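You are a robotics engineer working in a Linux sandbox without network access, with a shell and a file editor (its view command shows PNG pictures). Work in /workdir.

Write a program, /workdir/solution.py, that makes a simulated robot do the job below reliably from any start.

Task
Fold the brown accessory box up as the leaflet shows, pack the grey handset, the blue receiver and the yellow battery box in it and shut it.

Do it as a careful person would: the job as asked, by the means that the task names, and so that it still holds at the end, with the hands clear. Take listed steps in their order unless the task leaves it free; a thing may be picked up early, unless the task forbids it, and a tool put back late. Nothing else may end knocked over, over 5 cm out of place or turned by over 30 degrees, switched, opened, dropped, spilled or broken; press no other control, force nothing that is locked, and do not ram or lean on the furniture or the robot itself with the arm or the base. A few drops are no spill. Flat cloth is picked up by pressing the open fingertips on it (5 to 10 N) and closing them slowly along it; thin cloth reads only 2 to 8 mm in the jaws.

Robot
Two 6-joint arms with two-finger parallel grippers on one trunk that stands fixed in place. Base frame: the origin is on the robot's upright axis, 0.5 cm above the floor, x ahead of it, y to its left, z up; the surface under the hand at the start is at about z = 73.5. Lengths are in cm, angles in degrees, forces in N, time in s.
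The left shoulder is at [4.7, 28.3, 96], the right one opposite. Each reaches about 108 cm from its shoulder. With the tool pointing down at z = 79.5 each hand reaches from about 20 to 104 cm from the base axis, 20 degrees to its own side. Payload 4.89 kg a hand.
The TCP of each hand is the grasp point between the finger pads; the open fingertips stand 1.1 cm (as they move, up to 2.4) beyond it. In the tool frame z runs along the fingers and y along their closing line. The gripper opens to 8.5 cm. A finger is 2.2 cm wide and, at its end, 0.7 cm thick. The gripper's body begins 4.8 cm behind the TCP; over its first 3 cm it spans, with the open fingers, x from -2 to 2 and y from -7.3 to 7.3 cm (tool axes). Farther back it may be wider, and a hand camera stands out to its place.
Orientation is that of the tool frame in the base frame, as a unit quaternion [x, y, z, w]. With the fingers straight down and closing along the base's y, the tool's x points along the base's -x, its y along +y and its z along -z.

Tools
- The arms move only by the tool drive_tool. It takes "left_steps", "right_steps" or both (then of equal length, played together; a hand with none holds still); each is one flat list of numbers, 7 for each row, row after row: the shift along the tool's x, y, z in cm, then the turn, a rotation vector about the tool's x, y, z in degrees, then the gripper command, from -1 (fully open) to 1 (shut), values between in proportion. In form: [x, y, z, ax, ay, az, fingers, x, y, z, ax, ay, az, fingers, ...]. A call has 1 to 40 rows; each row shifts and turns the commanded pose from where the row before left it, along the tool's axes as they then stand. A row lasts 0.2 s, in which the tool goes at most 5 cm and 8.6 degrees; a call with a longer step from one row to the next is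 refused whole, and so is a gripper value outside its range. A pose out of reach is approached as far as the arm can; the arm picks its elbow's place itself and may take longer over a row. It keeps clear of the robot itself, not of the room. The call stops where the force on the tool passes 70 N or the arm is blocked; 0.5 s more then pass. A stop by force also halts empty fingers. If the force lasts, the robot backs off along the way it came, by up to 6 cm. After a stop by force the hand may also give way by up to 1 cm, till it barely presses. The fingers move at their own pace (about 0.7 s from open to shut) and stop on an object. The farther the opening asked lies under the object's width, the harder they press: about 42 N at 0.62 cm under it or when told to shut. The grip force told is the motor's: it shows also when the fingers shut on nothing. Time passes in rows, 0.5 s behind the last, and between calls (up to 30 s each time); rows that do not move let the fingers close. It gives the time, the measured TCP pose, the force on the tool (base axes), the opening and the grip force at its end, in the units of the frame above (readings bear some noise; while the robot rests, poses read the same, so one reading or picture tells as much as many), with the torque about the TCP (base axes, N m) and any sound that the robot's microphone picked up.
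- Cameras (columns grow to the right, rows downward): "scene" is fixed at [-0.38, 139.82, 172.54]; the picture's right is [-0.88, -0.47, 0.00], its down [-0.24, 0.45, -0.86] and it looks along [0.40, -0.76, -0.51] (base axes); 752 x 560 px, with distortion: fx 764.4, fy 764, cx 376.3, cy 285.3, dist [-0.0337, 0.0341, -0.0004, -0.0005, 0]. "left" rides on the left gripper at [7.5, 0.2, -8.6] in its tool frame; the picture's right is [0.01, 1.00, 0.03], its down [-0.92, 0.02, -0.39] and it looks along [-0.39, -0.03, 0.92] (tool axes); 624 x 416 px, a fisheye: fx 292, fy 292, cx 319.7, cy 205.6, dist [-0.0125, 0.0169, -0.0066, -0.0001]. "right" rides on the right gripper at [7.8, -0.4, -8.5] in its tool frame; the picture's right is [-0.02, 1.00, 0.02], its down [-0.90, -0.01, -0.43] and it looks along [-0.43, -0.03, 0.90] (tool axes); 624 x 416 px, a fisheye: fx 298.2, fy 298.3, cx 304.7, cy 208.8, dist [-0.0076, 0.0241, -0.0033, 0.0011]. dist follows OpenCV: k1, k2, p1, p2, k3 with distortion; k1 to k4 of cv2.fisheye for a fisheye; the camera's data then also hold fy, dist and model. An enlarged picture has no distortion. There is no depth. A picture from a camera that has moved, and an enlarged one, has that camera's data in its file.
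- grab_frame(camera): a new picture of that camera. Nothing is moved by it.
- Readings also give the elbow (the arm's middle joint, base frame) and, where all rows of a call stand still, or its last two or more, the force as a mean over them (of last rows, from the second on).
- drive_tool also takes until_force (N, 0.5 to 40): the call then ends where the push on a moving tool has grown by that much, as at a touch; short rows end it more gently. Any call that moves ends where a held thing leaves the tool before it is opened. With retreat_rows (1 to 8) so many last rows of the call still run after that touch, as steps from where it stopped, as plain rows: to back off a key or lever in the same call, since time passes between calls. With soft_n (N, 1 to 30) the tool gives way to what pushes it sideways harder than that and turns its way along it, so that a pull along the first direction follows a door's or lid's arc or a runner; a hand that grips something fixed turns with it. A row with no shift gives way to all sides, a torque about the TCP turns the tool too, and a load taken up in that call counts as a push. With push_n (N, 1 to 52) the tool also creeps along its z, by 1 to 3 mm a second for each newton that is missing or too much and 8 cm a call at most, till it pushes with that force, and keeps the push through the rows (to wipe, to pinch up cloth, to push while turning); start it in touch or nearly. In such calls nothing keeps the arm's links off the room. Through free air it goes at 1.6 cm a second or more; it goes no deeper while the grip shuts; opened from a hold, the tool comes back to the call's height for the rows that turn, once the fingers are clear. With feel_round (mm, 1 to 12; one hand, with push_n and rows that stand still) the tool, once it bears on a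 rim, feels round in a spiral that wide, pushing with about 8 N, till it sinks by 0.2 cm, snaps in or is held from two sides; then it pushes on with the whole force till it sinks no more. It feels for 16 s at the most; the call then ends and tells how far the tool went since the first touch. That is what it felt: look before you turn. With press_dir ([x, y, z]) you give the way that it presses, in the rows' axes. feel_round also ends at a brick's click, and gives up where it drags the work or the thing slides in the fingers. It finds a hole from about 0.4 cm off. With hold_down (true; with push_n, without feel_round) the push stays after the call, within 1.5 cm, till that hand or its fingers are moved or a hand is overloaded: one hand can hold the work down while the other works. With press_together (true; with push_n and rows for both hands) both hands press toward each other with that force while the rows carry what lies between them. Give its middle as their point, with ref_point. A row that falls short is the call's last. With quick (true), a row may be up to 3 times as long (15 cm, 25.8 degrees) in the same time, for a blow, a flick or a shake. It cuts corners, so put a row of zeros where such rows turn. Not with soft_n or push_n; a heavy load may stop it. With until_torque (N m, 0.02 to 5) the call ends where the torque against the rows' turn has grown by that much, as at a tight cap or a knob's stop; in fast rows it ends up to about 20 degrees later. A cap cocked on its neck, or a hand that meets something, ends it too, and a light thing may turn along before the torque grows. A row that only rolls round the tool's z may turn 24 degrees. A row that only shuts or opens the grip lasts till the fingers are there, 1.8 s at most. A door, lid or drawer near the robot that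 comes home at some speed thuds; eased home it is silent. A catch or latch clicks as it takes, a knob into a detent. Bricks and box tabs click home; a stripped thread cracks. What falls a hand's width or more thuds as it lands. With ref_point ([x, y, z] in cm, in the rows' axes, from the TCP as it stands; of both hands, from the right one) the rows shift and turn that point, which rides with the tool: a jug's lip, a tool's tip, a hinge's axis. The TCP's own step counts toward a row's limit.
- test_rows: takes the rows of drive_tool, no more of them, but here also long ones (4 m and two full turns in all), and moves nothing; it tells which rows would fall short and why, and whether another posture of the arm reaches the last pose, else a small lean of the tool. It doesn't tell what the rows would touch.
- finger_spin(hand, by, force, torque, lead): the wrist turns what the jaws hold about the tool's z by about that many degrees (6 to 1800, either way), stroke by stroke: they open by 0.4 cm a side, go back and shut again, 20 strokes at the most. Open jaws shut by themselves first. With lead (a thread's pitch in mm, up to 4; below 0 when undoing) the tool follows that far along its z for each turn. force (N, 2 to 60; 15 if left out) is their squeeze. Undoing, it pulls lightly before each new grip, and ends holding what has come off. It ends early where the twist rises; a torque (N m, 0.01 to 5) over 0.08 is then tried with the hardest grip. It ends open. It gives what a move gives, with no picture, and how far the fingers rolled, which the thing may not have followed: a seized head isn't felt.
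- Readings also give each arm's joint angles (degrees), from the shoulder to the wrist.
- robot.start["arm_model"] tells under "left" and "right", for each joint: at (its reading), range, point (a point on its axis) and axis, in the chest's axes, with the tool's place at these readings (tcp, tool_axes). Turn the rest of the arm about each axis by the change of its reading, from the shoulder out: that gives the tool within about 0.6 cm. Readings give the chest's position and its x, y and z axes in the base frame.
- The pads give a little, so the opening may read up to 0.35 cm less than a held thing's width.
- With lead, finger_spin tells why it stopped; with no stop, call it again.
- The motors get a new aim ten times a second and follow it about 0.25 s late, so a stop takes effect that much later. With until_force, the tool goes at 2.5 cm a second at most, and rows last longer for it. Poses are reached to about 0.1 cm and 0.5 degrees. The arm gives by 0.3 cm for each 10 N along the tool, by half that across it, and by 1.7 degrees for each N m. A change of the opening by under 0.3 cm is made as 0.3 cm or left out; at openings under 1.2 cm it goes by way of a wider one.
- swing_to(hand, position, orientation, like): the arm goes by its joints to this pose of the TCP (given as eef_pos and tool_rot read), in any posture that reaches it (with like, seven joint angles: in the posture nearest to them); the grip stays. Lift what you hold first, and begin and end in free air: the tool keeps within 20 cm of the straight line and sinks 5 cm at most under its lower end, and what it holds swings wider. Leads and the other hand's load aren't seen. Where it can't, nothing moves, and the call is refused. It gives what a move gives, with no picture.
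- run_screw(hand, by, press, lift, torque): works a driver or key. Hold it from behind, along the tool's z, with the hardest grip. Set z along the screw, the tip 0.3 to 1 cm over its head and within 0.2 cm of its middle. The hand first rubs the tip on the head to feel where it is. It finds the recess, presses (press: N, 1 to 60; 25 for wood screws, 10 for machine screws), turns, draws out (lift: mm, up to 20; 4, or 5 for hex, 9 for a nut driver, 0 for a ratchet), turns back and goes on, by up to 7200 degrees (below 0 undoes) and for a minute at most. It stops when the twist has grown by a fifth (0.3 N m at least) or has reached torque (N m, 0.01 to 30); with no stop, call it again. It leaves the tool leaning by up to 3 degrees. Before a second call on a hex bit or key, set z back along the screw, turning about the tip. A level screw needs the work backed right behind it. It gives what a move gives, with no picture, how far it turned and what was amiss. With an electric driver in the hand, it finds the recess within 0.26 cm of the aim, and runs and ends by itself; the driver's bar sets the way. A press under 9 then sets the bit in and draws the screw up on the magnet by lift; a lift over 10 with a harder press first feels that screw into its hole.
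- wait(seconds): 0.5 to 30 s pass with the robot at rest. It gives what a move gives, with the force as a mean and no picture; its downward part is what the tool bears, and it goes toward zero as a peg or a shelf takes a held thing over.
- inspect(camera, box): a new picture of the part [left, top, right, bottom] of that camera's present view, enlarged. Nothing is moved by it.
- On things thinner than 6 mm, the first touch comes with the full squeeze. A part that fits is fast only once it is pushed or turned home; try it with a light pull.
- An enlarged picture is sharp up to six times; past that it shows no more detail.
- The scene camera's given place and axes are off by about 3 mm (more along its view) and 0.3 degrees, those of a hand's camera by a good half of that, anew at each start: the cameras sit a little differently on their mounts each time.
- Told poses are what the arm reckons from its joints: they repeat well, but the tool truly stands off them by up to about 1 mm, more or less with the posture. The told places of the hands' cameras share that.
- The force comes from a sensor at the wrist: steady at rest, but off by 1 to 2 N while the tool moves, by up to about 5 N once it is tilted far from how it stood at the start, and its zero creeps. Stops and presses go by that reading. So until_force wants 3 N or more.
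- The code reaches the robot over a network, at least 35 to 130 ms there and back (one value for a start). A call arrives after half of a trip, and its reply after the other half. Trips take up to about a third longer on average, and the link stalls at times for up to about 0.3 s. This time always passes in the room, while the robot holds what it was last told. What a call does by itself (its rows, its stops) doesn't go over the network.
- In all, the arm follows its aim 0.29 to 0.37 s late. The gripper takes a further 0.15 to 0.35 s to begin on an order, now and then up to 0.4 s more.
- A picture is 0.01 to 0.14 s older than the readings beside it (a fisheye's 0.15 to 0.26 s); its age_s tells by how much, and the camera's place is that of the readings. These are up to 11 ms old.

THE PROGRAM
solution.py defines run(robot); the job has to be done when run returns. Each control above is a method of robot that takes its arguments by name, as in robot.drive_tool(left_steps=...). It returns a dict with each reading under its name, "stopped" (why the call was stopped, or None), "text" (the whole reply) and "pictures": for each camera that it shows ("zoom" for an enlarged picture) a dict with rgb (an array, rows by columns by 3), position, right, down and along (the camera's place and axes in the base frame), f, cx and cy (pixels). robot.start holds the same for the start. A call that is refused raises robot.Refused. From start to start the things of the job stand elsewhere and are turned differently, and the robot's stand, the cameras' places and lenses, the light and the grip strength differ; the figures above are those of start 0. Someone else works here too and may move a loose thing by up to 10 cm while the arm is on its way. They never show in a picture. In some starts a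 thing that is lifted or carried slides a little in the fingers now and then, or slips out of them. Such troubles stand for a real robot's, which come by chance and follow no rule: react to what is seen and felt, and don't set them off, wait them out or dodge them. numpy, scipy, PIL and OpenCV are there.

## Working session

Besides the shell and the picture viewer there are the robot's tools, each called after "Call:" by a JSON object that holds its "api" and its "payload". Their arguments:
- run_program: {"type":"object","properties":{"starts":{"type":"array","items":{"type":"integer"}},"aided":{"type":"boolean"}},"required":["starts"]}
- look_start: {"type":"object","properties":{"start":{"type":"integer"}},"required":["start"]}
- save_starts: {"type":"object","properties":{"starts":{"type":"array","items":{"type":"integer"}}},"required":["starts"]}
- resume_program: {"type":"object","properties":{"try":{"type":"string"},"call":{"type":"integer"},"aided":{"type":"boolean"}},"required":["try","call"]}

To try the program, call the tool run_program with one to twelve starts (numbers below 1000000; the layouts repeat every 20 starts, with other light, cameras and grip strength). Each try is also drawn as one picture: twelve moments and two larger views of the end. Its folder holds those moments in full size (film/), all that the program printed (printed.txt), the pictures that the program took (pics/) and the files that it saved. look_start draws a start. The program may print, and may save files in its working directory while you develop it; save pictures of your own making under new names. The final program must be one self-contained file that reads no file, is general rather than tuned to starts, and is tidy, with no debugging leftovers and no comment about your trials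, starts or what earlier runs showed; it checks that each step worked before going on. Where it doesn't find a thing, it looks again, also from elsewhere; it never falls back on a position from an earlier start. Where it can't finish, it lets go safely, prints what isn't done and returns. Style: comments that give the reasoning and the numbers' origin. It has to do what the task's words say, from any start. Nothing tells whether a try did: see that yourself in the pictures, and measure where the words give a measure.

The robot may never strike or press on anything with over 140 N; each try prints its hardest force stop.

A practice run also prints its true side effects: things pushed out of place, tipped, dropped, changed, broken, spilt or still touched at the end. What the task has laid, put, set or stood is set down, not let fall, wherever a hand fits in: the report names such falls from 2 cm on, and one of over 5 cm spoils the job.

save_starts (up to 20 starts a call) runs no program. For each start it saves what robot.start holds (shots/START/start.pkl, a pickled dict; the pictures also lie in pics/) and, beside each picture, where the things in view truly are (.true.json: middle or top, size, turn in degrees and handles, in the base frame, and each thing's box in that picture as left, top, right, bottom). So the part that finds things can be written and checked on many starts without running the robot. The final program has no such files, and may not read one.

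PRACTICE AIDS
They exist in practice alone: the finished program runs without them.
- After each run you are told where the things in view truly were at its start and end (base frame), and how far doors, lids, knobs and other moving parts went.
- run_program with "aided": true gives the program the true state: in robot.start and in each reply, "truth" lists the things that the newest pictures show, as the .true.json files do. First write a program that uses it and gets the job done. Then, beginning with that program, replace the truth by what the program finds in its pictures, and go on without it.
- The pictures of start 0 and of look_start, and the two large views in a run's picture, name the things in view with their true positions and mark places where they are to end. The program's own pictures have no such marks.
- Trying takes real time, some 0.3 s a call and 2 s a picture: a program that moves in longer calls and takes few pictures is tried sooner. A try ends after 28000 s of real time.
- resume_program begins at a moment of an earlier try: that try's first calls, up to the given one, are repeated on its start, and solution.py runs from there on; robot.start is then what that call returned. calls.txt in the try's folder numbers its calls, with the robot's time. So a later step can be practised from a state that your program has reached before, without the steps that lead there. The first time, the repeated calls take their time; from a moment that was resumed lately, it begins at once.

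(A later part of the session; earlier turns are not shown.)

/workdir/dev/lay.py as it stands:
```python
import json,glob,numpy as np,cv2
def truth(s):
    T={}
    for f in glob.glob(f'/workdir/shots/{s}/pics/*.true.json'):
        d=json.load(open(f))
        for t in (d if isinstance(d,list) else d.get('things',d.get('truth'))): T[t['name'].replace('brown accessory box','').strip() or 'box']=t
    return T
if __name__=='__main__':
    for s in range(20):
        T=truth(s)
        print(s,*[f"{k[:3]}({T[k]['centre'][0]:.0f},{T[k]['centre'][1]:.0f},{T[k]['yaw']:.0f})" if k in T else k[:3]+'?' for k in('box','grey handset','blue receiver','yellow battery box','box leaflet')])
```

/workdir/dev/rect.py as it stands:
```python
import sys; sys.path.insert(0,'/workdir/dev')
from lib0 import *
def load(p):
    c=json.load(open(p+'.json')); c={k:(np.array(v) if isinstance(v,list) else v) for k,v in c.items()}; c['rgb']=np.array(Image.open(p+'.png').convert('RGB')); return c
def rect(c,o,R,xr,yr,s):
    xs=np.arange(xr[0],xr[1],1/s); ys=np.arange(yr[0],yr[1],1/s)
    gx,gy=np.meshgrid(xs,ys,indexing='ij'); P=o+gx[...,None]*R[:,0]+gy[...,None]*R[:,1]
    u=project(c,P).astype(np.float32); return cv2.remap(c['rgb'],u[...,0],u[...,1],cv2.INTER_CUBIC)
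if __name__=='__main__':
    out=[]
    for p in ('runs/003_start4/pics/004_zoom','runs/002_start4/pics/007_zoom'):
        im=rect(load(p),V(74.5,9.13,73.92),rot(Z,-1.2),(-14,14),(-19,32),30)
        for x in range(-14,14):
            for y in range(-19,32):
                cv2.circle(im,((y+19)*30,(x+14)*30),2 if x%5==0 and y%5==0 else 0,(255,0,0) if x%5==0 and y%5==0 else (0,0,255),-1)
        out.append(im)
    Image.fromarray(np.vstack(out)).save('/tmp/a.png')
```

```bash
cd /workdir && sed -n 421,830p dev/core3.py
```

```text
    def move_item(self, item, hand, place):
        """Take an item to a place, level and low: 1.2 cm over the walls and the other items, which
        allows for a slide in the fingers. If the place is not free after all, the item is put back."""
        arms, name = self.arms, item.name
        way, pitch = self.pick(item, hand)
        item, source = self.items[name], arms.aim[hand]
        height = min(self.obstacles(item)[:, 2].max(), self.z + WALL + CARD) + 1.2 + item.height / 2
        lifted = item.levelled(height).grip(way, pitch).opened(source.width)
        over, goal = (at.grip(1, pitch).opened(source.width) for at in (place.levelled(height), place))
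        self.carry(item, hand, lifted)
        self.carry(item, hand, self.way_out(hand, lifted), over)
        into_box = norm(place.origin - self.box.origin) < SIDE_X
        placed = (not into_box or self.box_in_place(self.look([hand]))) and self.lower(hand, goal)
        if not placed:
            self.carry(item, hand, over, self.way_out(hand, lifted), lifted)
            self.lower(hand, source)
        free = arms.at(hand).opened(item.span + 0.6)
        arms.go(hand, free)
        arms.await_fingers([hand])
        free += free.R[:, 2] * -2.5
        arms.go(hand, free, self.raised(hand, free, 6), self.raised(hand, free, 12).opened(8.5), step=2.5)
        if not placed:
            raise Trouble(f"the {name}'s place was not free")

    def deliver(self, item, hand, place):
        self.move_item(item, hand, place)
        seen = self.spot_item(place, self.look([hand]), near(place, 2))
        if not seen or norm(self.items[item.name].outline - place.outline, axis=1).max() > 1.1:
            raise Trouble(f"the {item.name} does not lie where it was put")

    def bring(self, name, place_now):
        for _ in range(12):
            item = self.items[name]
            place = parking_place(self.table, self.items, name, self.box, self.box) if item.too_tall else place_now()
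            hand = "left" if item.origin[1] + place.origin[1] / 2 > 0 else "right"
            self.stand_aside(*HANDS)
            if not self.can_grip(item, hand):
                self.carefully(self.draw_out, item, hand)
            elif item.too_tall:
                self.carefully(self.move_item, item, hand, place)
            elif self.carefully(self.deliver, item, hand, place):
                return
            self.locate_box()
            self.find_item(name)
        raise Trouble(f"the {name} could not be moved")

    # ----- Making room -----
    def slide(self, goal):
        """Slide the blank between the shut fingers of both hands, which stand on the table in two
        opposite notches of its outline. On its face they would have no more hold than the table has."""
        arms, box = self.arms, self.box
        # The blank lags the fingers by 0.7 cm, so they go that much farther.
        farther = 0.7 / max(norm(goal.world(HULL) - box.world(HULL), axis=1).mean(), 1)
        frames = [box.toward(goal, part) for part in np.linspace(0, 1 + farther, 7)]

        def fingers(frame, side, gap):
            poses = {self.front: frame.pose((side * (9.45 + gap), -13.8 - gap, 0), -Z, -X, 0),
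                     self.back: frame.pose((-side * (11.2 + 2 * gap), 13.4 + gap, 0), -Z, -X, 0)}
            # A lean of 2.3 degrees gains 1 cm of reach.
            return {hand: leaned_home(hand, poses[hand], min(2.3 * overreach(hand, poses[hand]), 30)) for hand in HANDS}

        def merit(side):
            way = [fingers(frame, side, 0.7) for frame in frames]
            points = np.array([[pose.tips for pose in poses.values()] for poses in way])
            apart = (points[:, 0, 1] - points[:, 1, 1]).min()
            return (min(apart, 22) - 5 * lack(self.table.margin(points), 2) - 2 * lack(self.table.clearance(points), 9)
                    - 40 * max(norm(pose.R[:2, 2]) for poses in way for pose in poses.values()))

        side = max((-1, 1), key=merit)
        self.travel({hand: pose + Z for hand, pose in fingers(box, side, 0.7).items()}, check=True)
        arms.press(fingers(box, side, 0.7), 2.5)
        down = {hand: arms.aim[hand].p - pose.p for hand, pose in fingers(box, side, 0.7).items()}
        way = [fingers(frame, side, 0.15) for frame in frames] + [fingers(frames[-1], side, 0.7)]
        arms.move({hand: [poses[hand] + down[hand] for poses in way] for hand in HANDS}, step=1.2, turn=4)
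        self.box = goal

    def make_room(self):
        """Set aside the items that lie where the blank has to go, then slide it there."""
        for attempt in range(6):
            goal = working_place(self.table, self.items, self.box, 0.7 * 2.4 ** attempt)
            settled = goal is self.box
            log('  goal', goal.origin, goal.yaw, in_the_way(self.items, self.box, goal))
            for name in in_the_way(self.items, self.box, goal):
                self.bring(name, lambda: parking_place(self.table, self.items, name, self.box, goal))
            if settled:
                self.place = goal
                return
            self.carefully(self.slide, goal)
            self.locate_box()
        raise Trouble("the blank could not be slid to where there is room to fold it")

    # ----- Folding -----
    def hold_pose(self, hand, p):
        """The shut fingers on a point, leaning 30 degrees out of the other hand's way."""
        out = self.outward(hand)
        return self.box.pose(p + Z * 0.5, leaning(out, 30), out, 0)

    def hold(self, holder, y, force, hand, start):
        """One hand comes to hold the blank down at that y, the other to where its work starts."""
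        touch = self.hold_pose(holder, vec(0, y, CARD))
        self.travel({holder: touch + Z * 0.8, hand: start}, check=True)
        self.arms.press({holder: touch}, force)

    def peel_pose(self, hand, p, out, width=8.5):
        """The open hand with one pad's lower edge at p, facing against out. It leans 4 degrees so
        that the card's edge rides up the pad rather than under it."""
        side = self.outward(hand) if out[0] else -X
        return self.box.pose(p, leaning(out, 4), side, width, finger=out)

    def peel_start(self, hand, hinge, out, length):
        return self.peel_pose(hand, hinge + out * (length + 0.8) + Z * 0.8, out)

    def peel(self, hand, hinge, out, length, angle=75, push=18):
        """Raise a flat panel by its cut edge. No finger fits under it, but a pad that presses on the
        edge with 18 N has friction enough for the crease, which resists with about 13 N cm.
        Returns whether the edge was still felt half way up."""
        arms, box = self.arms, self.box
        inward, edge = box.axes @ -out, hinge * vec(1, 1, 0) + out * length
        beside, against = self.peel_pose(hand, edge + out * 0.8, out), self.peel_pose(hand, edge, out)
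        arms.press({hand: beside}, 2.5)
        down = arms.aim[hand].p - beside.p
        arms.go(hand, against + down + arms.give(hand, inward * push * 0.8), step=0.6)
        # The blank creeps till the holding arm has taken up the push. The pad must stay on the table.
        for _ in range(4):
            missing = push + arms.force(hand) @ inward
            if -6 < missing < 1.5:
                break
            more = inward * min(missing + 2, 8) - Z * np.clip(3 - arms.force(hand)[2], 0, 3)
            arms.go(hand, arms.aim[hand] + arms.give(hand, more))
        # Where the edge was felt corrects where it was seen.
        slip = inward * min((arms.at(hand).p - against.p) @ inward, 0.7)
        way = []
        for a in np.r_[0, 3, np.linspace(8, angle, 7)]:
            radial, tangent = out * cosd(a) + Z * sind(a), Z * cosd(a) - out * sind(a)
            load = box.axes @ (tangent * 13 / length - radial * push)
            way.append(self.peel_pose(hand, hinge + radial * length - tangent * 0.1, out) + slip + arms.give(hand, load))
        arms.go(hand, *way[:6], step=1.5)
        log('   down', down, 'slip', slip, 'F', arms.force(hand))
        felt = norm(arms.force(hand)) > 6
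        arms.go(hand, *way[6:], step=1.5)
        return felt

    def crease(self, hand, hinge, out, length, angle, force, seconds):
        """Get the pad behind a peeled panel and bend it over to that angle. The card springs back
        to half of it, or to 0.6 of it after being held there for 5 s."""
        arms = self.arms
        width = 8.5 if out[0] else 3.5

        def pad(p):
            return self.peel_pose(hand, hinge + p, out, width)

        arms.go(hand, self.peel_pose(hand, hinge + out + Z * (length + 1.2), out),
                pad(out * (length + 1) + Z * (length + 0.5)), pad(out * (length + 0.8) + Z * 0.3), step=2.5)
        way = [pad(out * (length * cosd(a) + 0.1) + Z * max(0.3, length * sind(a) - 1.3)) for a in (25, 45, 65, 85)]
        for a in np.linspace(100, angle, 4):
            radial, tangent = out * cosd(a) + Z * sind(a), Z * cosd(a) - out * sind(a)
            way.append(pad(radial * (length - 1.1) - tangent * CARD / 2)
                       + arms.give(hand, self.box.axes @ tangent * (force if a == angle else 4)))
        arms.go(hand, *way)
        if seconds:
            arms.wait(seconds)
        arms.go(hand, way[-2], way[-4], way[2], way[2] + Z * 3)

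    def fold_sides(self, names):
        for name in names:
            out = PANELS[name][1]
            panel = self.front, out * SIDE_X + vec(0, -2.5, CARD / 2), out, WALL
            if name == names[0]:
                # The blank must not slide under the peel's push, so it is held with twice that.
                self.hold(self.back, 3.5, 40, self.front, self.peel_start(*panel))
            else:
                self.travel({self.front: self.peel_start(*panel)})
            self.peel(*panel)
            self.crease(*panel, 160, 14, 5)
            # Pressed down that far, a side splays its two ears.
            self.folds.update({ear: -35 for ear in PANELS if PANELS[ear][0] == name})

    def fold_ears(self, names):
        """Shut fingers sweep each ear round its upright crease to 150 degrees, 3 cm out from it."""
        holding = None
        for name in names:
            side, end = PANELS[PANELS[name][0]][1], PANELS[name][1]
            hand, holder = (self.back, self.front) if end[1] > 0 else (self.front, self.back)
            hinge, way = side * (SIDE_X + CARD / 2) + end * EAR_Y + Z, []
            for a in np.linspace(-55, 150, 11):
                along, behind = end * cosd(a) - side * sind(a), end * sind(a) + side * cosd(a)
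                # How far the pair of fingers, pads or backs, stands out toward the ear.
                half = max(abs(behind) @ (0.7, 1.1, 0), abs(behind) @ (1.3, 0.7, 0))
                way.append(self.box.pose(hinge + along * 3.0 + behind * (half + CARD / 2), -Z, end, 0))
            if holder != holding:
                self.hold(holder, -3.5 * end[1], 15, hand, way[0])
                holding = holder
            else:
                self.travel({hand: way[0]})
            self.arms.go(hand, *way)
            self.arms.wait(4)
            self.arms.go(hand, *way[-2:-7:-1], way[-6] + Z * 5)

    def roll_front(self, names):
        """Stand the front wall up, roll its inner half over the ears and press the tabs home."""
        arms, hand = self.arms, self.front
        hinge = vec(0, -LID_Y - TOP, CARD / 2)
        panel = hand, hinge, -Y, INNER

        def lead(y, z, lean, width=4.4):
            return self.box.pose((-4.5, y, z), leaning(-Y, lean), -X, width, finger=Y)

        if self.folds.get("front", 0) > 25:
            self.hold(self.back, 2.5, 30, hand, lead(-18.5, 6, 45, 0))
        else:
            self.hold(self.back, 2.5, 34, hand, self.peel_start(*panel))
            if not self.peel(*panel, angle=82) and self.folds.get("front", 0) < 8:
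                raise Trouble("the front wall's edge would not come up")
            arms.go(hand, self.peel_pose(hand, hinge - Y + Z * (INNER + 1.5), -Y),
                    self.peel_pose(hand, hinge - Y * 10 + Z * (INNER + 1.5), -Y), lead(-18.5, 6, 45, 0))
            arms.await_fingers([hand])
        # Shut, leaning fingers get under the raised end and scoop the whole strip upright.
        arms.go(hand, lead(-18, 1.3, 45, 0))
        arms.go(hand, *[lead(-END_Y - 6.6 * cosd(a), CARD / 2 + 6.6 * sind(a), 45 + a / 10, 0 if a < 50 else 4.4)
                        for a in (10, 25, 40, 55, 70, 85)])
        arms.await_fingers([hand])
        # One finger leads the inner half over and down while the other comes to back the outer half,
        # till the jaws pinch the double wall, 0.95 cm thick, upright.
        for stage in ((-7.0, 6.7, 55), (-5.9, 6.3, 54), (-5.2, 5.4, 42), (-4.8, 4.3, 34), (-5.0, 3.0, 19, 3.6),
                      (-5.9, 2.2, 9, 2.5), (-6.8, 1.9, 0, 1.55), (-7.53, 1.5, 0, 0.6)):
            arms.go(hand, lead(*stage))
            arms.await_fingers([hand])
        top = self.hold_pose(self.back, vec(6, -7.7, 4.0))
        self.travel({self.back: top + Z * 1.5})
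        arms.tare(self.back)
        # Each of the two tabs clicks 0.1 cm before it is right down, so one harder push follows.
        # The pinching hand sinks along with the wall.
        clicks = arms.clicks
        for force in (10, 20, 30, 42, 52, 62):
            caught = arms.clicks >= clicks + 2
            arms.move({self.back: [top + arms.give(self.back, -force * Z)], hand: [lead(-7.53, 1.5 - force / 70, 0, 0.6)]}, step=0.6)
            if caught:
                break
        arms.go(self.back, top + Z * 3)
        arms.go(hand, arms.aim[hand].opened(3), arms.aim[hand].opened(3) + Z * 5)

    def fold_lid_edges(self, names):
        """The wings have to stand square to pass the sides. The flap is bent only till it rests at
        50 degrees: it then bears on the front wall from inside, and that holds the lid shut."""
        for name in names:
            out = PANELS[name][1]
            hinge = vec(0, FLAP_Y, CARD / 2) if name == "flap" else out * WING_X + vec(0, 21, CARD / 2)
            panel = self.back, hinge, out, WING
            if name == names[0]:
                self.hold(self.front, 14 if name == "flap" else 17, 42, self.back, self.peel_start(*panel))
            else:
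                self.travel({self.back: self.peel_start(*panel)})
            self.peel(*panel)
            self.crease(*panel, *((100, 5, 0) if name == "flap" else (165, 5, 5)))

    # ----- Shutting -----
    def raise_lid(self):
        """Lift the lid by its near wing, then push it over from behind so that the creases take a set.
        The tray would tip up with it, so the other hand bears on the far wall."""
        arms, box, hand = self.arms, self.box, self.back
        foot = vec(0, END_Y, CARD / 2)

        def on_wing(angle, width):
            back, lid = rot(X, angle), rot(X, angle * 1.25)
            p = foot + back @ Y * WALL + lid @ vec(-WING_X, 9.5, 1.3)
            return box.pose(p, lid @ leaning(Y, 45), lid @ -Y, width)

        def at_back(hinge, r, a, lean):
            """The shut fingers' leading edge on the lid's outer face, r from the hinge."""
            p = hinge + rot(X, a) @ vec(0, r, -CARD / 2)
            edge = 1.1 * vec(0, cosd(lean), -sind(lean)) * np.clip((180 - a - lean) / 20, -1, 1)
            return box.pose(p + edge, leaning(Y, lean), -Y, 0)

        rim = self.hold_pose(self.front, vec(SIDE_X, -2, WALL + CARD / 2))
        self.travel({hand: on_wing(0, 3), self.front: rim + Z}, check=True)
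        arms.press({self.front: rim}, 12)
        arms.go(hand, on_wing(0, 0))
        arms.go(hand, *[on_wing(a, 0) for a in np.linspace(0, 60, 11)])
        arms.go(hand, *[on_wing(a, 0) for a in np.linspace(54, 30, 5)])
        arms.go(hand, on_wing(30, 3))
        arms.await_fingers([hand])
        arms.go(hand, on_wing(30, 3) + Z * 10)
        self.travel({hand: at_back(foot, 23, 13, 55)}, 12)
        arms.go(hand, at_back(foot, 17.5, 15, 55))
        arms.go(hand, *[at_back(foot, 17.5, a, 55) for a in (35, 50, 65, 80, 95)],
                *[at_back(foot + Z * WALL, 13, a, 50) for a in (110, 125)], step=2.5)
        arms.wait(4)
        arms.go(hand, *[at_back(foot, 17, a, 55) for a in (100, 85, 70, 50)], at_back(foot, 24, 45, 55))

    def tuck(self):
        """One open hand takes the lid down with one finger and keeps the back wall upright with the
        other; the second hand pushes the flap in behind the front wall. The lid's angle counts from
        lying open (0) to shut (180)."""
        arms, box, hand = self.arms, self.box, self.back
        hinge = vec(0, END_Y, CARD / 2 + WALL)

        def on_lid(a, r):
            return hinge + rot(X, a) @ vec(0, r, -CARD / 2)

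        def upper(p, lean):
            return box.pose(p, leaning(Y, lean), -X, 8.5, finger=-Y)

        def clamp(a):
            low = vec(0, END_Y, 3.4)
            p = min((on_lid(a, r) for r in np.arange(6, 9, 0.02)), key=lambda p: abs(norm(p - low) - 8.5))
            return upper(p, np.degrees(np.arcsin((p[2] - low[2]) / 8.5)))

        def facing(p):
            return box.pose(p - 1.1 * vec(0, cosd(40), sind(40)), leaning(-Y, 40), -Y, 0)

        def on_flap(a, flap):
            # The fingers touch ever nearer the crease, to stay above the front wall; their arm gives by 0.2 cm.
            return facing(hinge + rot(X, a) @ Y * LID + rot(X, a + flap) @ vec(0, 2 - (a - 160) / 14, -CARD / 2) + 0.2 * Y)

        # The front hand first stands before the box, which would else slide off from the lid's push.
        stop, away = facing(vec(0, -END_Y - CARD / 2, 3.6)), box.axes @ -Y
        self.hover({self.front: stop + away, hand: upper((0, 26, 18), 52)})
        if not self.box_in_place(self.look([self.front])):
            raise Trouble("the box is no longer where it was")
        arms.tare(hand)
        arms.move({self.front: [stop + away, stop], hand: [upper((0, 21, 13), 52), upper((0, 16, 10), 52)]})
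        arms.go(hand, upper((0, 9, 11.3), 52), upper(on_lid(115, 7.8), 52))
        for a in (135, 150, 160):
            if arms.go(hand, clamp(a), until_force=12):
                raise Trouble("a wing caught on a side wall")
        arms.go(self.front, stop + away * 3, stop + away * 3 + Z * 5)
        for a, flap in ((160, 50), (160, 70), (160, 88), (161, 103), (163, 103), (165, 103), (167, 102), (169, 101)):
            arms.move({hand: [arms.led(hand, clamp(a))], self.front: [on_flap(a, flap)]})
        # At 172 degrees the flap's edge is 1.3 cm down behind the wall.
        for a in (171, 172):
            arms.go(hand, arms.led(hand, clamp(a)))
        arms.go(self.front, arms.aim[self.front] + away * 4)
        for a in (176, 179):
            arms.go(hand, clamp(a))
        arms.wait(5)
        arms.go(hand, clamp(178) + -away, clamp(178) + (Z * 8 - away), step=1)

    # ----- The job -----
    def get_ready(self):
        if not any(self.carefully(self.survey) for _ in range(4)):
            raise Trouble("the things on the table could not be made out")
        self.make_room()

    def fold(self, step, wanted, slack):
        """Do a folding step, and again for the creases that are then seen to be short of their angle."""
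        left = list(wanted)
        for _ in range(8):
            if norm(self.box.origin - self.place.origin) > 2.5:
                self.make_room()
            if self.carefully(step, left):
                self.folds.update(wanted)
            self.folds = {**dict.fromkeys(wanted, 0), **self.folds}
            self.locate_box(*wanted)
            left = [name for name in wanted if self.folds[name] < wanted[name] - slack]
            if not left:
                return
            log('  AGAIN', left)
        raise Trouble("these would not stay folded: " + ", ".join(left))

    def pack(self, name):
        self.bring(name, lambda: resting(name, self.items[name].stance, *self.box.world((*SPOTS[name], CARD)), wrap(self.box.yaw, 180)))

    def shut(self):
        self.locate_box()
        for _ in range(6):
            if self.lid_angle() < 40:
                if self.carefully(self.raise_lid):
                    self.folds.update(back=45, lid=15)
            elif self.carefully(self.tuck):
                self.folds.update(back=87, lid=92, flap=88)
            self.folds = {"back": 0, "lid": 0, **self.folds}
            self.locate_box("back", "lid")
            if self.lid_angle() > 176:
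                return
        raise Trouble("the lid would not stay shut")

    def steps(self):
        """In the leaflet's order."""
        ears = [f"{side} {end} ear" for end in ("front", "back") for side in ("far", "near")]
        return [("making room", self.get_ready),
                ("the sides", self.fold, self.fold_sides, {"near side": 90, "far side": 90}, 12),
                ("the ears", self.fold, self.fold_ears, dict.fromkeys(ears, 85), 30),
                ("the front wall", self.fold, self.roll_front, {"front": 90}, 20),
                ("the lid's wings", self.fold, self.fold_lid_edges, {"far wing": 90, "near wing": 90}, 7),
                ("the lid's flap", self.fold, self.fold_lid_edges, {"flap": 45}, 22),
                *[("packing the " + name, self.pack, name) for name in ITEMS],
                ("shutting the box", self.shut)]

    def work(self):
        steps = self.steps()
        try:
            while steps:
                _, step, *arguments = steps[0]
                step(*arguments)
                log('-- done', steps[0][0])
                del steps[0]
            print("The box is folded, packed and shut.")
        except (Trouble, self.robot.Refused) as trouble:
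            print(f"Stopped: {trouble}. Not done: " + ", ".join(step[0] for step in steps) + ".")
            log('TROUBLE', trouble)
        try:
            self.let_go()
            self.stand_aside(*HANDS)
        except (Trouble, self.robot.Refused) as trouble:
            print("The hands could not be taken aside:", trouble)
```

```bash
cd /workdir && cat dev/aid.py dev/m4.py dev/m6.py dev/m7.py dev/sum.sh
```

```text
# ======================= dev aids =======================
import json
from PIL import Image
np.set_printoptions(precision=2,suppress=True,linewidth=200)
def log(*a):
    with open('log.txt','a') as f: print(*a,file=f)
SHORT={'left side':'LS','right side':'RS','left front ear':'LF','right front ear':'RF','left back ear':'LB','right back ear':'RB','front wall':'FW','wall top':'WT','inner wall':'IW','back wall':'BW','lid':'LID','left lid wing':'LW','right lid wing':'RW','lid flap':'FL'}
class Spy:
    """logs every call with the truth's changes"""
    def __init__(s,robot):
        s.r=robot; s.start=robot.start; s.Refused=robot.Refused; s.T={}; s.n=0; s.shown={}; s.note('start',{},robot.start)
    def note(s,name,kw,r):
        import traceback
        for t in r.get('truth') or []: s.T[t['name'].replace('brown accessory box','').strip() or 'box']=t
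        with open('truth.jsonl','a') as f: f.write(json.dumps(dict(n=s.n,name=name,r={k:v for k,v in r.items() if k not in('pictures','arm_model')}),default=str)+'\n')
        cur={v:f"{v}{s.T[k]['now']+0.01:.0f}" for k,v in SHORT.items() if k in s.T}
        if 'box' in s.T: b=s.T['box']; cur['box']=f"box{b['centre']} y{b['yaw']:.0f} t{b['tilt']}"
        ch=' '.join(v for k,v in cur.items() if s.shown.get(k,k+'0')!=v and v!=k+'-0'); s.shown=cur
        who=[f.name for f in traceback.extract_stack() if f.name not in('note','call','go','move','wait','<lambda>')][-1]
        hs=[h for h in HANDS if h+'_steps' in kw] if name!='wait' else HANDS
        extra=r['text'].split('chest axes')[-1].split('\n',1)[1:] if 'chest axes' in r['text'] else []
        if name in('grab_frame','inspect') and not ch: return
        log(s.n,who if name=='drive_tool' else name,f"{r.get('t',0):.0f}s",*[f"{h[0]}F{r[h+'_force']} w{r[h+'_gripper_width']}".replace(', ',' ') for h in hs],ch,*[e[:250] for e in extra])
    def __getattr__(s,name):
        def call(**kw):
            r=getattr(s.r,name)(**kw); s.n+=1; s.note(name,kw,r); return r
        return call
    def frame(s):
        b=s.T['box']; yaw=b['yaw']
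        P=[(s.T[k]['pivot'][:2],v) for k,v in {'left side':(-8.65,0),'right side':(8.65,0),'front wall':(0,-8.15),'back wall':(0,8.15)}.items() if k in s.T]
        return Frame(b['centre'][0],b['centre'][1],(b['foot_top_z'][0]+b['centre'][2]-.15)/2,yaw,1 if abs(yaw)<90 else -1)
    def snap(s,name,P=None,rad=16,cam='scene'):
        c=s.grab_frame(camera=cam)['pictures'][cam]
        P=s.frame().world((0,0,2) if P is None else P); q=P-c['position']; d=q@c['along']
        u=c['f']*np.array([q@c['right'],q@c['down']])/d+[c['cx'],c['cy']]; d=rad*c['f']/d; H,W=c['rgb'].shape[:2]
        r=s.inspect(camera=cam,box=[int(max(0,u[0]-d*1.3)),int(max(0,u[1]-d)),int(min(W,u[0]+d*1.3)),int(min(H,u[1]+d))])
        Image.fromarray(r['pictures']['zoom']['rgb']).save(f'z_{s.n:03d}_{name}.png')
def dev(robot,f):
    spy=Spy(robot); job=Job(spy); job.box=spy.frame()
    for h in HANDS:
        if norm(job.arms.force(h))>15: job.arms.aim[h]+=job.arms.give(h,-job.arms.force(h))
    try: f(spy,job,job.arms)
    except Trouble as e: log('TROUBLE',e); spy.snap('trouble')
import pickle,traceback
FULL={'handset':'grey handset','receiver':'blue receiver','battery box':'yellow battery box'}
class DevJob(Job):
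    def __init__(s,robot):
        s.spy=Spy(robot); s.looks=[]; super().__init__(s.spy)
    def look(s,hands=HANDS):
        V=super().look(hands); who=[f.name for f in traceback.extract_stack() if f.name not in('look','travel','hold','<lambda>')][-1]
        s.looks.append(dict(n=s.spy.n,who=who,hands=list(hands),now={k:v for k,v in s.arms.now.items() if k not in('pictures','truth')},T=dict(s.spy.T),folds=dict(s.folds),z=s.z,tints=dict(s.tints),mounts=dict(s.mounts),
            box=s.box and (*s.box.origin,s.box.yaw),items={k:(f.stance,*f.origin,f.yaw,*f.tilt) for k,f in s.items.items()}))
        pickle.dump(s.looks,open('looks.pkl','wb')); return V
    def err(s,tag):
        if 'box' in s.spy.T:
            t=s.spy.frame(); log(f'== {s.spy.n} {s.arms.now["t"]:.0f}s',tag,'at',t.origin[:2],t.yaw,'err',s.box.origin-t.origin,round(wrap(s.box.yaw-t.yaw),1),' '.join(f"{v}{s.spy.T[k]['now']:.0f}" for k,v in SHORT.items() if k in s.spy.T and abs(s.spy.T[k]['now'])>1))
        else: log(f'== {s.spy.n} {s.arms.now["t"]:.0f}s',tag,s.box.origin,round(s.box.yaw,1))
    def locate_box(s,*a,**k):
        r=super().locate_box(*a,**k); s.err('located'); return r
    def find_item(s,name):
        try: super().find_item(name)
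        finally:
            t=s.spy.T.get(FULL[name]); i=s.items[name]
            if t: log(f'== {s.spy.n} FOUND',name,'true',s.box.local(t['centre']).round(1),'yaw',round(wrap(t['yaw']-s.box.yaw,180)),'tilt',t['tilt'],'err',(i.origin-t['centre']).round(1),round(wrap(i.yaw-t['yaw'],180)),np.round(i.tilt),i.stance)
    def draw_out(s,*a): log('== DRAW'); super().draw_out(*a)
def run(robot):
    job=DevJob(robot)
    try: job.work(); job.arms.wait(10); job.err('END')
    except Exception as e: log('TROUBLE Error',job.spy.n,traceback.format_exc())
class DropJob(DevJob):
    """lets each item fall once near a wall, to exercise the recovery"""
    todo=0
    def carry(s,item,hand,*way):
        if s.todo and len(way)==2:
            s.todo-=1; r=s.rng
            a=r.choice([0,90,180,180,270,270]); p=rot(Z,a)@vec(r.uniform(4,12),r.uniform(-7,7),0)
            P=s.box.world(p); P[2]=way[1].p[2]; pose=Pose(P,rot(Z,r.normal(0,25))@way[1].R,way[1].width)
            s.arms.go(hand,way[0],pose,step=3.5); s.arms.go(hand,pose.opened(item.span+.5)); s.arms.wait(1); s.arms.go(hand,pose+Z*4); s.arms.wait(1)
            log('== DROP',item.name,p.round(1)); way=[pose+Z*4]
        super().carry(item,hand,*way)
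    def pack(s,name):
        s.todo=1; super().pack(name)
    def unpack(s,name):
        s.bring(name,lambda:parking_place(s.table,s.items,name,s.box,s.box))
    def steps(s):
        S=super().steps(); return S[:-1]+[('unpack '+n,s.unpack,n) for n in ITEMS]+S[-4:]
def run(robot):
    job=DropJob(robot); job.rng=np.random.default_rng(int(robot.start['left_eef_pos'][0]*1000))
    try: job.work(); job.arms.wait(10); job.err('END')
    except Exception as e: log('TROUBLE Error',job.spy.n,traceback.format_exc())
class Scramble(DropJob):
    """makes a layout that the practice starts don't have"""
    def scramble(s,rng):
        s.survey(); best=None
        for _ in range(3000):
            yaw=90-90*s.box.mirror+(np.sign(wrap(s.box.yaw,180)) if abs(wrap(s.box.yaw,180))>25 else rng.choice([-1,1]))*rng.uniform(62,92); mid=vec(rng.uniform(60,76),rng.uniform(-20,20),s.z)
            f=Frame(*(mid-rot(Z,yaw)@MIDDLE),yaw,s.box.mirror)
            c=5*lack([s.table.clearance(s.box.toward(f,p).world(HULL)) for p in np.linspace(.2,1,5)],3)+2*lack(s.table.margin(f.world(HULL)),-1)-abs(wrap(yaw,180))/10
            if best is None or c<best[0]: best=(c,f)
        f=best[1]; log('== SCRAMBLE',best[0],f.origin,f.yaw)
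        for name in in_the_way(s.items,s.box,f): s.bring(name,lambda:parking_place(s.table,s.items,name,s.box,f))
        s.carefully(s.slide,f); s.locate_box()
    def unpack(s,name):
        super().unpack(name); item=s.items[name]; hand='left' if item.origin[1]>0 else 'right'; d=-homeward(hand,item.origin); k=0
        others=np.vstack([i.outline for n,i in s.items.items() if n!=name])
        while k<45 and norm((item.origin+k*d-SHOULDER[hand])[:2])<98 and s.table.clearance(item.outline+k*d).min()>2 and s.table.margin(item.outline+k*d).min()>3 and norm((item.origin+k*d-others)[:,:2],axis=1).min()>7: k+=1
        top=leaned_home(hand,Frame(*item.world(Z*item.height/2),0).pose(0*d,-Z,-d,0),30); log('== PUSH',name,k,item.origin+k*d)
        s.approach(hand,top); s.arms.go(hand,top+Z*1.5); s.arms.press({hand:top},5); s.arms.go(hand,s.arms.aim[hand]+k*d,step=1.5); s.arms.go(hand,s.arms.aim[hand]+Z*5); s.arms.go(hand,s.arms.aim[hand]+-15*d); s.find_item(name)
def run(robot):
    job=Scramble(robot); job.rng=rng=np.random.default_rng(int(robot.start['left_eef_pos'][0]*1000))
    try:
        job.scramble(rng); job.tints,job.items,job.folds={}, {}, {}; job.mounts={h:np.zeros(6) for h in HANDS}; job.z=73.5; job.box=job.table=None
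        job.work(); job.arms.wait(10); job.err('END')
    except Exception as e: log('TROUBLE Error',job.spy.n,traceback.format_exc())
cd /workdir; date; for d in $(ls -d runs/*|tail -${1:-1}); do echo "#### $d"; grep -v '^[0-9]' $d/log.txt | grep -E "${2:-.}" | cut -c1-230; done
```

```bash
cd /workdir && ls runs | tail -8; for s in 21 22 34 36; do d=$(ls -d runs/041*start$s); echo "### $d"; grep -v '^[0-9]' $d/log.txt | grep -E 'AGAIN|TROUBLE|END|Error|DROP|DRAW|FOUND|PUSH|set down|confirm' | tail -22 | cut -c1-200; done
```

```text
040_start38
040_start39
041_start20
041_start21
041_start22
041_start34
041_start36
041_start38
### runs/041_start21
  confirm [-0.08  0.02  0.  ] -0.11 1.0
  set down [-0.   -0.05  1.47] [0.  0.5 0.2]
  set down [0.04 0.03 0.04] [ 0.5 -0.1  0.5]
  AGAIN the battery box's place was not free
== 660 FOUND battery box true [ 5.8 -1.3  1.5] yaw -87 tilt 90 err [-0.1 -0.   0.6] -70 [0 0] (2, 1, 0)
  confirm [-0.03  0.03  0.  ] -0.04 1.0
  set down [-0.05 -0.    1.44] [-0.1  1.  -0.9]
  set down [0.04 0.04 0.13] [ 0.4 -0.1  0. ]
  AGAIN the battery box's place was not free
== 696 FOUND battery box true [ 5.9 -1.3  1.5] yaw -87 tilt 90 err [-0.1 -0.   0.6] -72 [0 0] (2, 1, 0)
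  confirm [-0.1   0.03  0.  ] -0.12 1.0
  set down [ 0.07 -0.03  1.38] [ 0.2  0.6 -0.6]
  set down [-0.02  0.07  0.04] [0.6 0.5 0.9]
  AGAIN the battery box's place was not free
== 732 FOUND battery box true [ 5.9 -1.3  1.5] yaw -87 tilt 90 err [-0.2  0.   0.6] -73 [0 0] (2, 1, 0)
  confirm [-0.08  0.05  0.  ] -0.13 0.99
  set down [ 0.12 -0.03  1.36] [-0.2  0.7 -0.3]
  set down [-0.07  0.06 -0.05] [0.4 0.8 1. ]
  AGAIN the battery box's place was not free
== 768 FOUND battery box true [ 5.8 -1.3  1.5] yaw -87 tilt 90 err [-0.1 -0.   0.6] -73 [0 0] (2, 1, 0)
TROUBLE the battery box could not be moved
== 772 1189s END at [66.4 -4.2] 0.0 err [-0.04  0.03  0.09] 0.4 LS89 RS89 LF90 RF90 LB86 RB86 FW89 WT90 IW89 LW93 RW92 FL47
### runs/041_start22
  AGAIN the fingers did not get hold of the battery box
== 653 FOUND battery box true [4.5 4.1 1.5] yaw -87 tilt 90 err [0.1 0.1 0.6] -69 [0 0] (2, 1, 0)
== DRAW
== 674 FOUND battery box true [6.1 4.1 1.5] yaw -88 tilt 90 err [ 0.3 -0.   0.4] -64 [0 0] (0, 1, 2)
== DRAW
== 694 FOUND battery box true [4.8 2.5 1.5] yaw -87 tilt 90 err [0.1 0.1 0.2] -68 [0 0] (2, 1, 0)
== DRAW
== 713 FOUND battery box true [6.6 2.5 1.5] yaw -46 tilt 90 err [-0.2  0.   0.7] 70 [0 0] (2, 1, 0)
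== DRAW
== 734 FOUND battery box true [4.4 2.9 1.5] yaw -85 tilt 90 err [0.1 0.1 0.5] -71 [0 0] (2, 1, 0)
  AGAIN the fingers did not get hold of the battery box
== 759 FOUND battery box true [4.4 3.4 1.5] yaw -85 tilt 90 err [0.  0.1 0.6] -72 [0 0] (2, 1, 0)
== DRAW
== 780 FOUND battery box true [6.6 3.7 1.5] yaw -87 tilt 90 err [0.3 0.1 0.3] -67 [0 0] (0, 1, 2)
== DRAW
== 800 FOUND battery box true [5.2 3.2 1.5] yaw -86 tilt 90 err [-0.1  0.1  0.6] -69 [0 0] (2, 1, 0)
  AGAIN the fingers did not get hold of the battery box
== 823 FOUND battery box true [5.1 3.5 1.5] yaw -86 tilt 90 err [-0.1  0.1  0.7] -70 [0 0] (2, 1, 0)
  AGAIN the fingers did not get hold of the battery box
== 846 FOUND battery box true [5.  4.  1.5] yaw -86 tilt 90 err [-0.1  0.1  0.7] -70 [0 0] (2, 1, 0)
TROUBLE the battery box could not be moved
== 850 1305s END at [67.1 -4.4] 0.0 err [0.09 0.05 0.1 ] 0.7 LS89 RS89 LF90 RF90 LB85 RB81 FW89 WT87 IW92 LW92 RW92 FL47
### runs/041_start34
  AGAIN nothing bore the fingers where they pressed
== 398 FOUND battery box true [-7.  -3.1  1. ] yaw 0 tilt 0 err [-0.1  0.   0.1] 0 [0 0] (0, 1, 2)
== DRAW
== 418 FOUND battery box true [-7.2 -0.8  1. ] yaw 0 tilt 0 err [-0.1 -0.   0. ] 9 [0 0] (0, 1, 2)
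== DRAW
== 438 FOUND battery box true [-6.7  1.3  1. ] yaw 1 tilt 0 err [0.1 0.1 0. ] 5 [0 0] (0, 1, 2)
== DRAW
== 459 FOUND battery box true [-6.8  1.2  1. ] yaw 1 tilt 0 err [0.1 0.  0. ] 5 [0 0] (0, 1, 2)
  AGAIN the fingers met something on the way round the battery box
== 480 FOUND battery box true [-6.7  1.2  1. ] yaw 1 tilt 0 err [0.1 0.2 0.6] 7 [0 0] (0, 1, 2)
  AGAIN the fingers did not get hold of the battery box
== 511 FOUND battery box true [-7.  -0.3  1. ] yaw 6 tilt 0 err [0.  0.1 0.1] 5 [0 0] (0, 1, 2)
  AGAIN the fingers met something on the way round the battery box
== 532 FOUND battery box true [-7.  -0.3  1. ] yaw 6 tilt 0 err [0.  0.1 0.2] 5 [0 0] (0, 1, 2)
  AGAIN the fingers met something on the way round the battery box
== 553 FOUND battery box true [-7.  -0.3  1. ] yaw 6 tilt 0 err [0.  0.  0.1] 6 [0 0] (0, 1, 2)
  AGAIN the fingers met something on the way round the battery box
== 574 FOUND battery box true [-7.  -0.3  1. ] yaw 6 tilt 0 err [ 0.  -0.   0.1] 5 [0 0] (0, 1, 2)
  AGAIN the fingers met something on the way round the battery box
== 595 FOUND battery box true [-7.  -0.3  1. ] yaw 6 tilt 0 err [0.  0.  0.1] 6 [0 0] (0, 1, 2)
TROUBLE the battery box could not be moved
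== 599 948s END at [60.9  9.1] 180.0 err [0.05 0.07 0.08] -0.1 LS89 RS89 LF90 RF90 LB85 RB82 FW89 WT88 IW91 LW92 RW91 FL49
### runs/041_start36
== DRAW
== 523 FOUND battery box true [ 4.5 -3.1  1.4] yaw -86 tilt 90 err [ 0.  -0.2  0.6] 13 [0 0] (2, 1, 0)
== DRAW
== 544 FOUND battery box true [ 5.4 -0.9  1.4] yaw -87 tilt 90 err [ 0.1 -0.1  0.2] 13 [0 0] (2, 1, 0)
== DRAW
== 563 FOUND battery box true [5.9 0.3 1.4] yaw -88 tilt 90 err [-0.1 -0.   0.5] 13 [0 0] (2, 1, 0)
== DRAW
== 584 FOUND battery box true [5.9 0.5 1.4] yaw -87 tilt 90 err [0.1 0.  0.1] 12 [0 0] (2, 1, 0)
== DRAW
== 603 FOUND battery box true [5.9 0.6 1.4] yaw -88 tilt 90 err [0.2 0.  0.3] 12 [0 0] (0, 1, 2)
== DRAW
== 623 FOUND battery box true [5.8 2.7 1.4] yaw -88 tilt 90 err [0.  0.1 0.2] 14 [0 0] (2, 1, 0)
== DRAW
== 642 FOUND battery box true [5.8 3.7 1.4] yaw -88 tilt 90 err [-0.  -0.   0.6] 13 [0 0] (2, 1, 0)
== DRAW
== 663 FOUND battery box true [3.6 4.4 1.4] yaw -86 tilt 90 err [ 0.2 -0.   0.6] 7 [0 0] (2, 1, 0)
== DRAW
== 684 FOUND battery box true [4.7 6.6 1.4] yaw -86 tilt 90 err [-0.  -0.1  0.4] 7 [0 0] (2, 1, 0)
== DRAW
== 704 FOUND battery box true [3.7 4.4 1.4] yaw -85 tilt 90 err [0.1 0.1 0.5] 2 [0 0] (2, 1, 0)
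TROUBLE the battery box could not be moved
== 708 1126s END at [63.3 -1.6] 4.0 err [-0.09  0.05  0.18] -0.2 LS90 RS90 LF90 RF90 LB82 RB78 FW89 WT91 IW88 LW91 RW92 FL49
```

```bash
cd /workdir && cat dev/tb.py dev/t13.py dev/off.py | head -120; ls runs/041_start21 runs/041_start21/film | head -40
```

```text
# dataset of tumbled items: every find_item of the drop runs
from off import *
def cases(pattern):
    out=[]
    for run in sorted(glob.glob('/workdir/runs/'+pattern)):
        L=looks(os.path.basename(run)); ns=[l['n'] for l in L]; fresh={}
        for l in open(run+'/truth.jsonl'):
            d=json.loads(l); fresh[d['n']]={t['name'] for t in d['r'].get('truth') or []}
        for line in open(run+'/log.txt'):
            if ' FOUND ' in line:
                n=int(line.split()[1]); name=line.split('FOUND ')[1].split(' true')[0]; i=ns.index(n); k=i
                while L[k-1]['who']=='look_around' and i-k<3: k-=1
                ok=any(FULL[name] in fresh.get(m,()) for m in range(n-12,n+1))
                out.append(dict(run=run[-7:],n=n,name=name,L=L[k:i+1],pre=L[k-1],t=L[i]['T'][FULL[name]],fresh=ok,first=L[:2]))
    return out
def job_of(c):
    l=c['L'][-1]; j=Job.__new__(Job); j.z=l['z']; j.box=blank_frame(*l['box']); j.folds=l['folds']; j.items={k:Item(k,*v) if len(v)==7 else Item(k,FLAT,*v) for k,v in l['items'].items()}; return j
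def crops(V,P,shapes=(),r=7):
    ims=[];ims2=[]
    for v in V:
        u=v.pixels(np.array(P,float)); k=70/(r*v.picture['f']/norm(P-v.eye)); M=np.float32([[k,0,70-k*u[0]],[0,k,70-k*u[1]]])
        for out,src in((ims,v.picture['rgb']),(ims2,classes(v))):
            im=cv2.warpAffine(src,M,(140,140))
            for sh,col in zip(shapes if out is ims2 else (),((255,0,0),(0,255,255))): cv2.polylines(im,[cv2.convexHull(np.rint(((v.pixels(np.vstack(faces(sh)))-u)*k+70)*16).astype(np.int32))],True,col,1,cv2.LINE_AA,4)
            out.append(im)
    pad=[np.zeros((140,140,3),np.uint8)]*(10-len(V)); return ims+pad+ims2+pad
if __name__=='__main__':
    C=cases(sys.argv[1]); ims=[]
    for c in C:
        if f"{c['run'][-2:]}:{c['n']}" in sys.argv[2:]:
            V=sum([views_of(l) for l in [c['pre']]+c['L']],[]); t=c['t']
            ims+=crops(V,t['centre'],[Item(c['name'],FLAT,*t['centre'],t['yaw']).shape] if t['tilt']<5 else [])
    show(ims,10)
from tb import *
import off,io,contextlib
from multiprocessing import Pool
C=cases(sys.argv[1]); NV=int(sys.argv[2])
if sys.argv[3:]: C=[c for c in C if f"{c['run'][-2:]}:{c['n']}" in sys.argv[3:]]
def one(c):
    j=job_of(c); V=sum([views_of(l) for l in c['L'][:NV]],[]); t=c['t']; buf=io.StringIO(); t0=time.process_time()
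    with contextlib.redirect_stdout(buf): i,m=fit_tumbled(behind(j.walls(),V,c['name']),c['name'],j.z,near(Frame(*t['centre'],0),30)&(GRID[...,0]<j.box.origin[0]+24))
    return f"{c['run'][-2:]}:{c['n']} {c['name'][:4]} {len(V)}v {'' if c['fresh'] else 'STALE '}h{t['centre'][2]-j.z:.1f} tilt{t['tilt']} err{(i.origin-t['centre']).round(1)} {round(wrap(i.yaw-t['yaw'],90))} {'FSE'[[FLAT,ON_SIDE,ON_END].index(i.stance)]}{np.round(i.tilt)} m{m:.2f} {time.process_time()-t0:.0f}s |"+re.sub(r'np.float64|array|\(\d, \d, \d\)|[(),]','',buf.getvalue().strip().split(c['name'])[-1])
with Pool(2) as P: print('\n'.join(P.map(one,C)))
# offline harness
import sys,pickle,time,glob,json,os; sys.path.insert(0,'/workdir/dev')
for f in sorted(glob.glob('/workdir/dev/core?.py')): exec(compile(open(f).read(),f,'exec'))
from PIL import Image
from lay import truth
np.set_printoptions(precision=2,suppress=True,linewidth=200)
FULL={'handset':'grey handset','receiver':'blue receiver','battery box':'yellow battery box'}
def pose_of(d,h): return Pose(d[h+'_eef_pos'],Rotation.from_quat(d[h+'_tool_rot']).as_matrix(),min(8.5,d[h+'_gripper_width']))
def start_views(s):
    d=pickle.load(open(f'/workdir/shots/{s}/start.pkl','rb')); V=[View(d['pictures'][h],pose_of(d,h),np.zeros(6)) for h in HANDS]
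    return [v.sort(v.table_tint(74)) for v in V]
def draw(v,shapes,col=(255,0,0),sc=1,im=None):
    im=cv2.resize(v.picture['rgb'],None,fx=sc,fy=sc,interpolation=cv2.INTER_CUBIC) if im is None else im
    for sh in shapes:
        for f in faces(sh,(.5,)): cv2.polylines(im,[np.rint(((v.pixels(f)+.5)*sc-.5)*16).astype(np.int32)],True,col,1,cv2.LINE_AA,4)
    return im
def classes(v):
    C={'table':(0,110,0),'card':(170,100,40),'handset':(200,200,200),'receiver':(0,0,255),'battery box':(255,255,0)}
    return np.clip(sum(np.nan_to_num(v.share[k])[...,None]*np.array(c) for k,c in C.items()),0,255).astype(np.uint8)
def show(ims,cols,sc=1):
    ims=list(ims)+[np.zeros_like(ims[0])]*(-len(ims)%cols)
    im=np.vstack([np.hstack(ims[i:i+cols]) for i in range(0,len(ims),cols)])
    Image.fromarray(cv2.resize(im,None,fx=sc,fy=sc,interpolation=cv2.INTER_AREA)).save('/tmp/a.png')
from rect import load
def looks(run):
    d=glob.glob(f'/workdir/runs/{run}')[0]; L=pickle.load(open(d+'/looks.pkl','rb'))
    P=[p[:-4] for p in sorted(glob.glob(d+'/pics/*.png')) if p.endswith(('left.png','right.png')) and not os.path.basename(p).startswith('000')]
    for l in L: l['pics']=[P.pop(0) for h in l['hands']]
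    return L
def views_of(l,M=None): return [View(load(p),pose_of(l['now'],h),(M or l.get('mounts',{})).get(h,np.zeros(6))).sort(l['tints'][h]) for p,h in zip(l['pics'],l['hands'])]
def true_box(l):
    T=l['T']; b=T['box']; f=blank_frame(*b['centre'][:2],(b['foot_top_z'][0]+b['centre'][2]-.15)/2,b['yaw']); N={'left':'near','right':'far'} if f.mirror>0 else {'left':'far','right':'near'}
    folds={}
    for k,t in T.items():
        if 'now' in t:
            n={'front wall':'front','wall top':'top','inner wall':'inner','back wall':'back','lid flap':'flap'}.get(k,k).replace('lid wing','wing')
            folds[' '.join(N.get(w,w) for w in n.split())]=t['now']
    return f,folds
def log(*a): print(*a)
runs/041_start21:
calls.txt
film
film.png
log.txt
looks.pkl
pics
printed.txt
solution.py
truth.jsonl

runs/041_start21/film:
00_0s.png
01_37s.png
02_91s.png
03_137s.png
04_195s.png
05_270s.png
06_421s.png
07_582s.png
08_720s.png
09_844s.png
10_1039s.png
11_1189s.png
```

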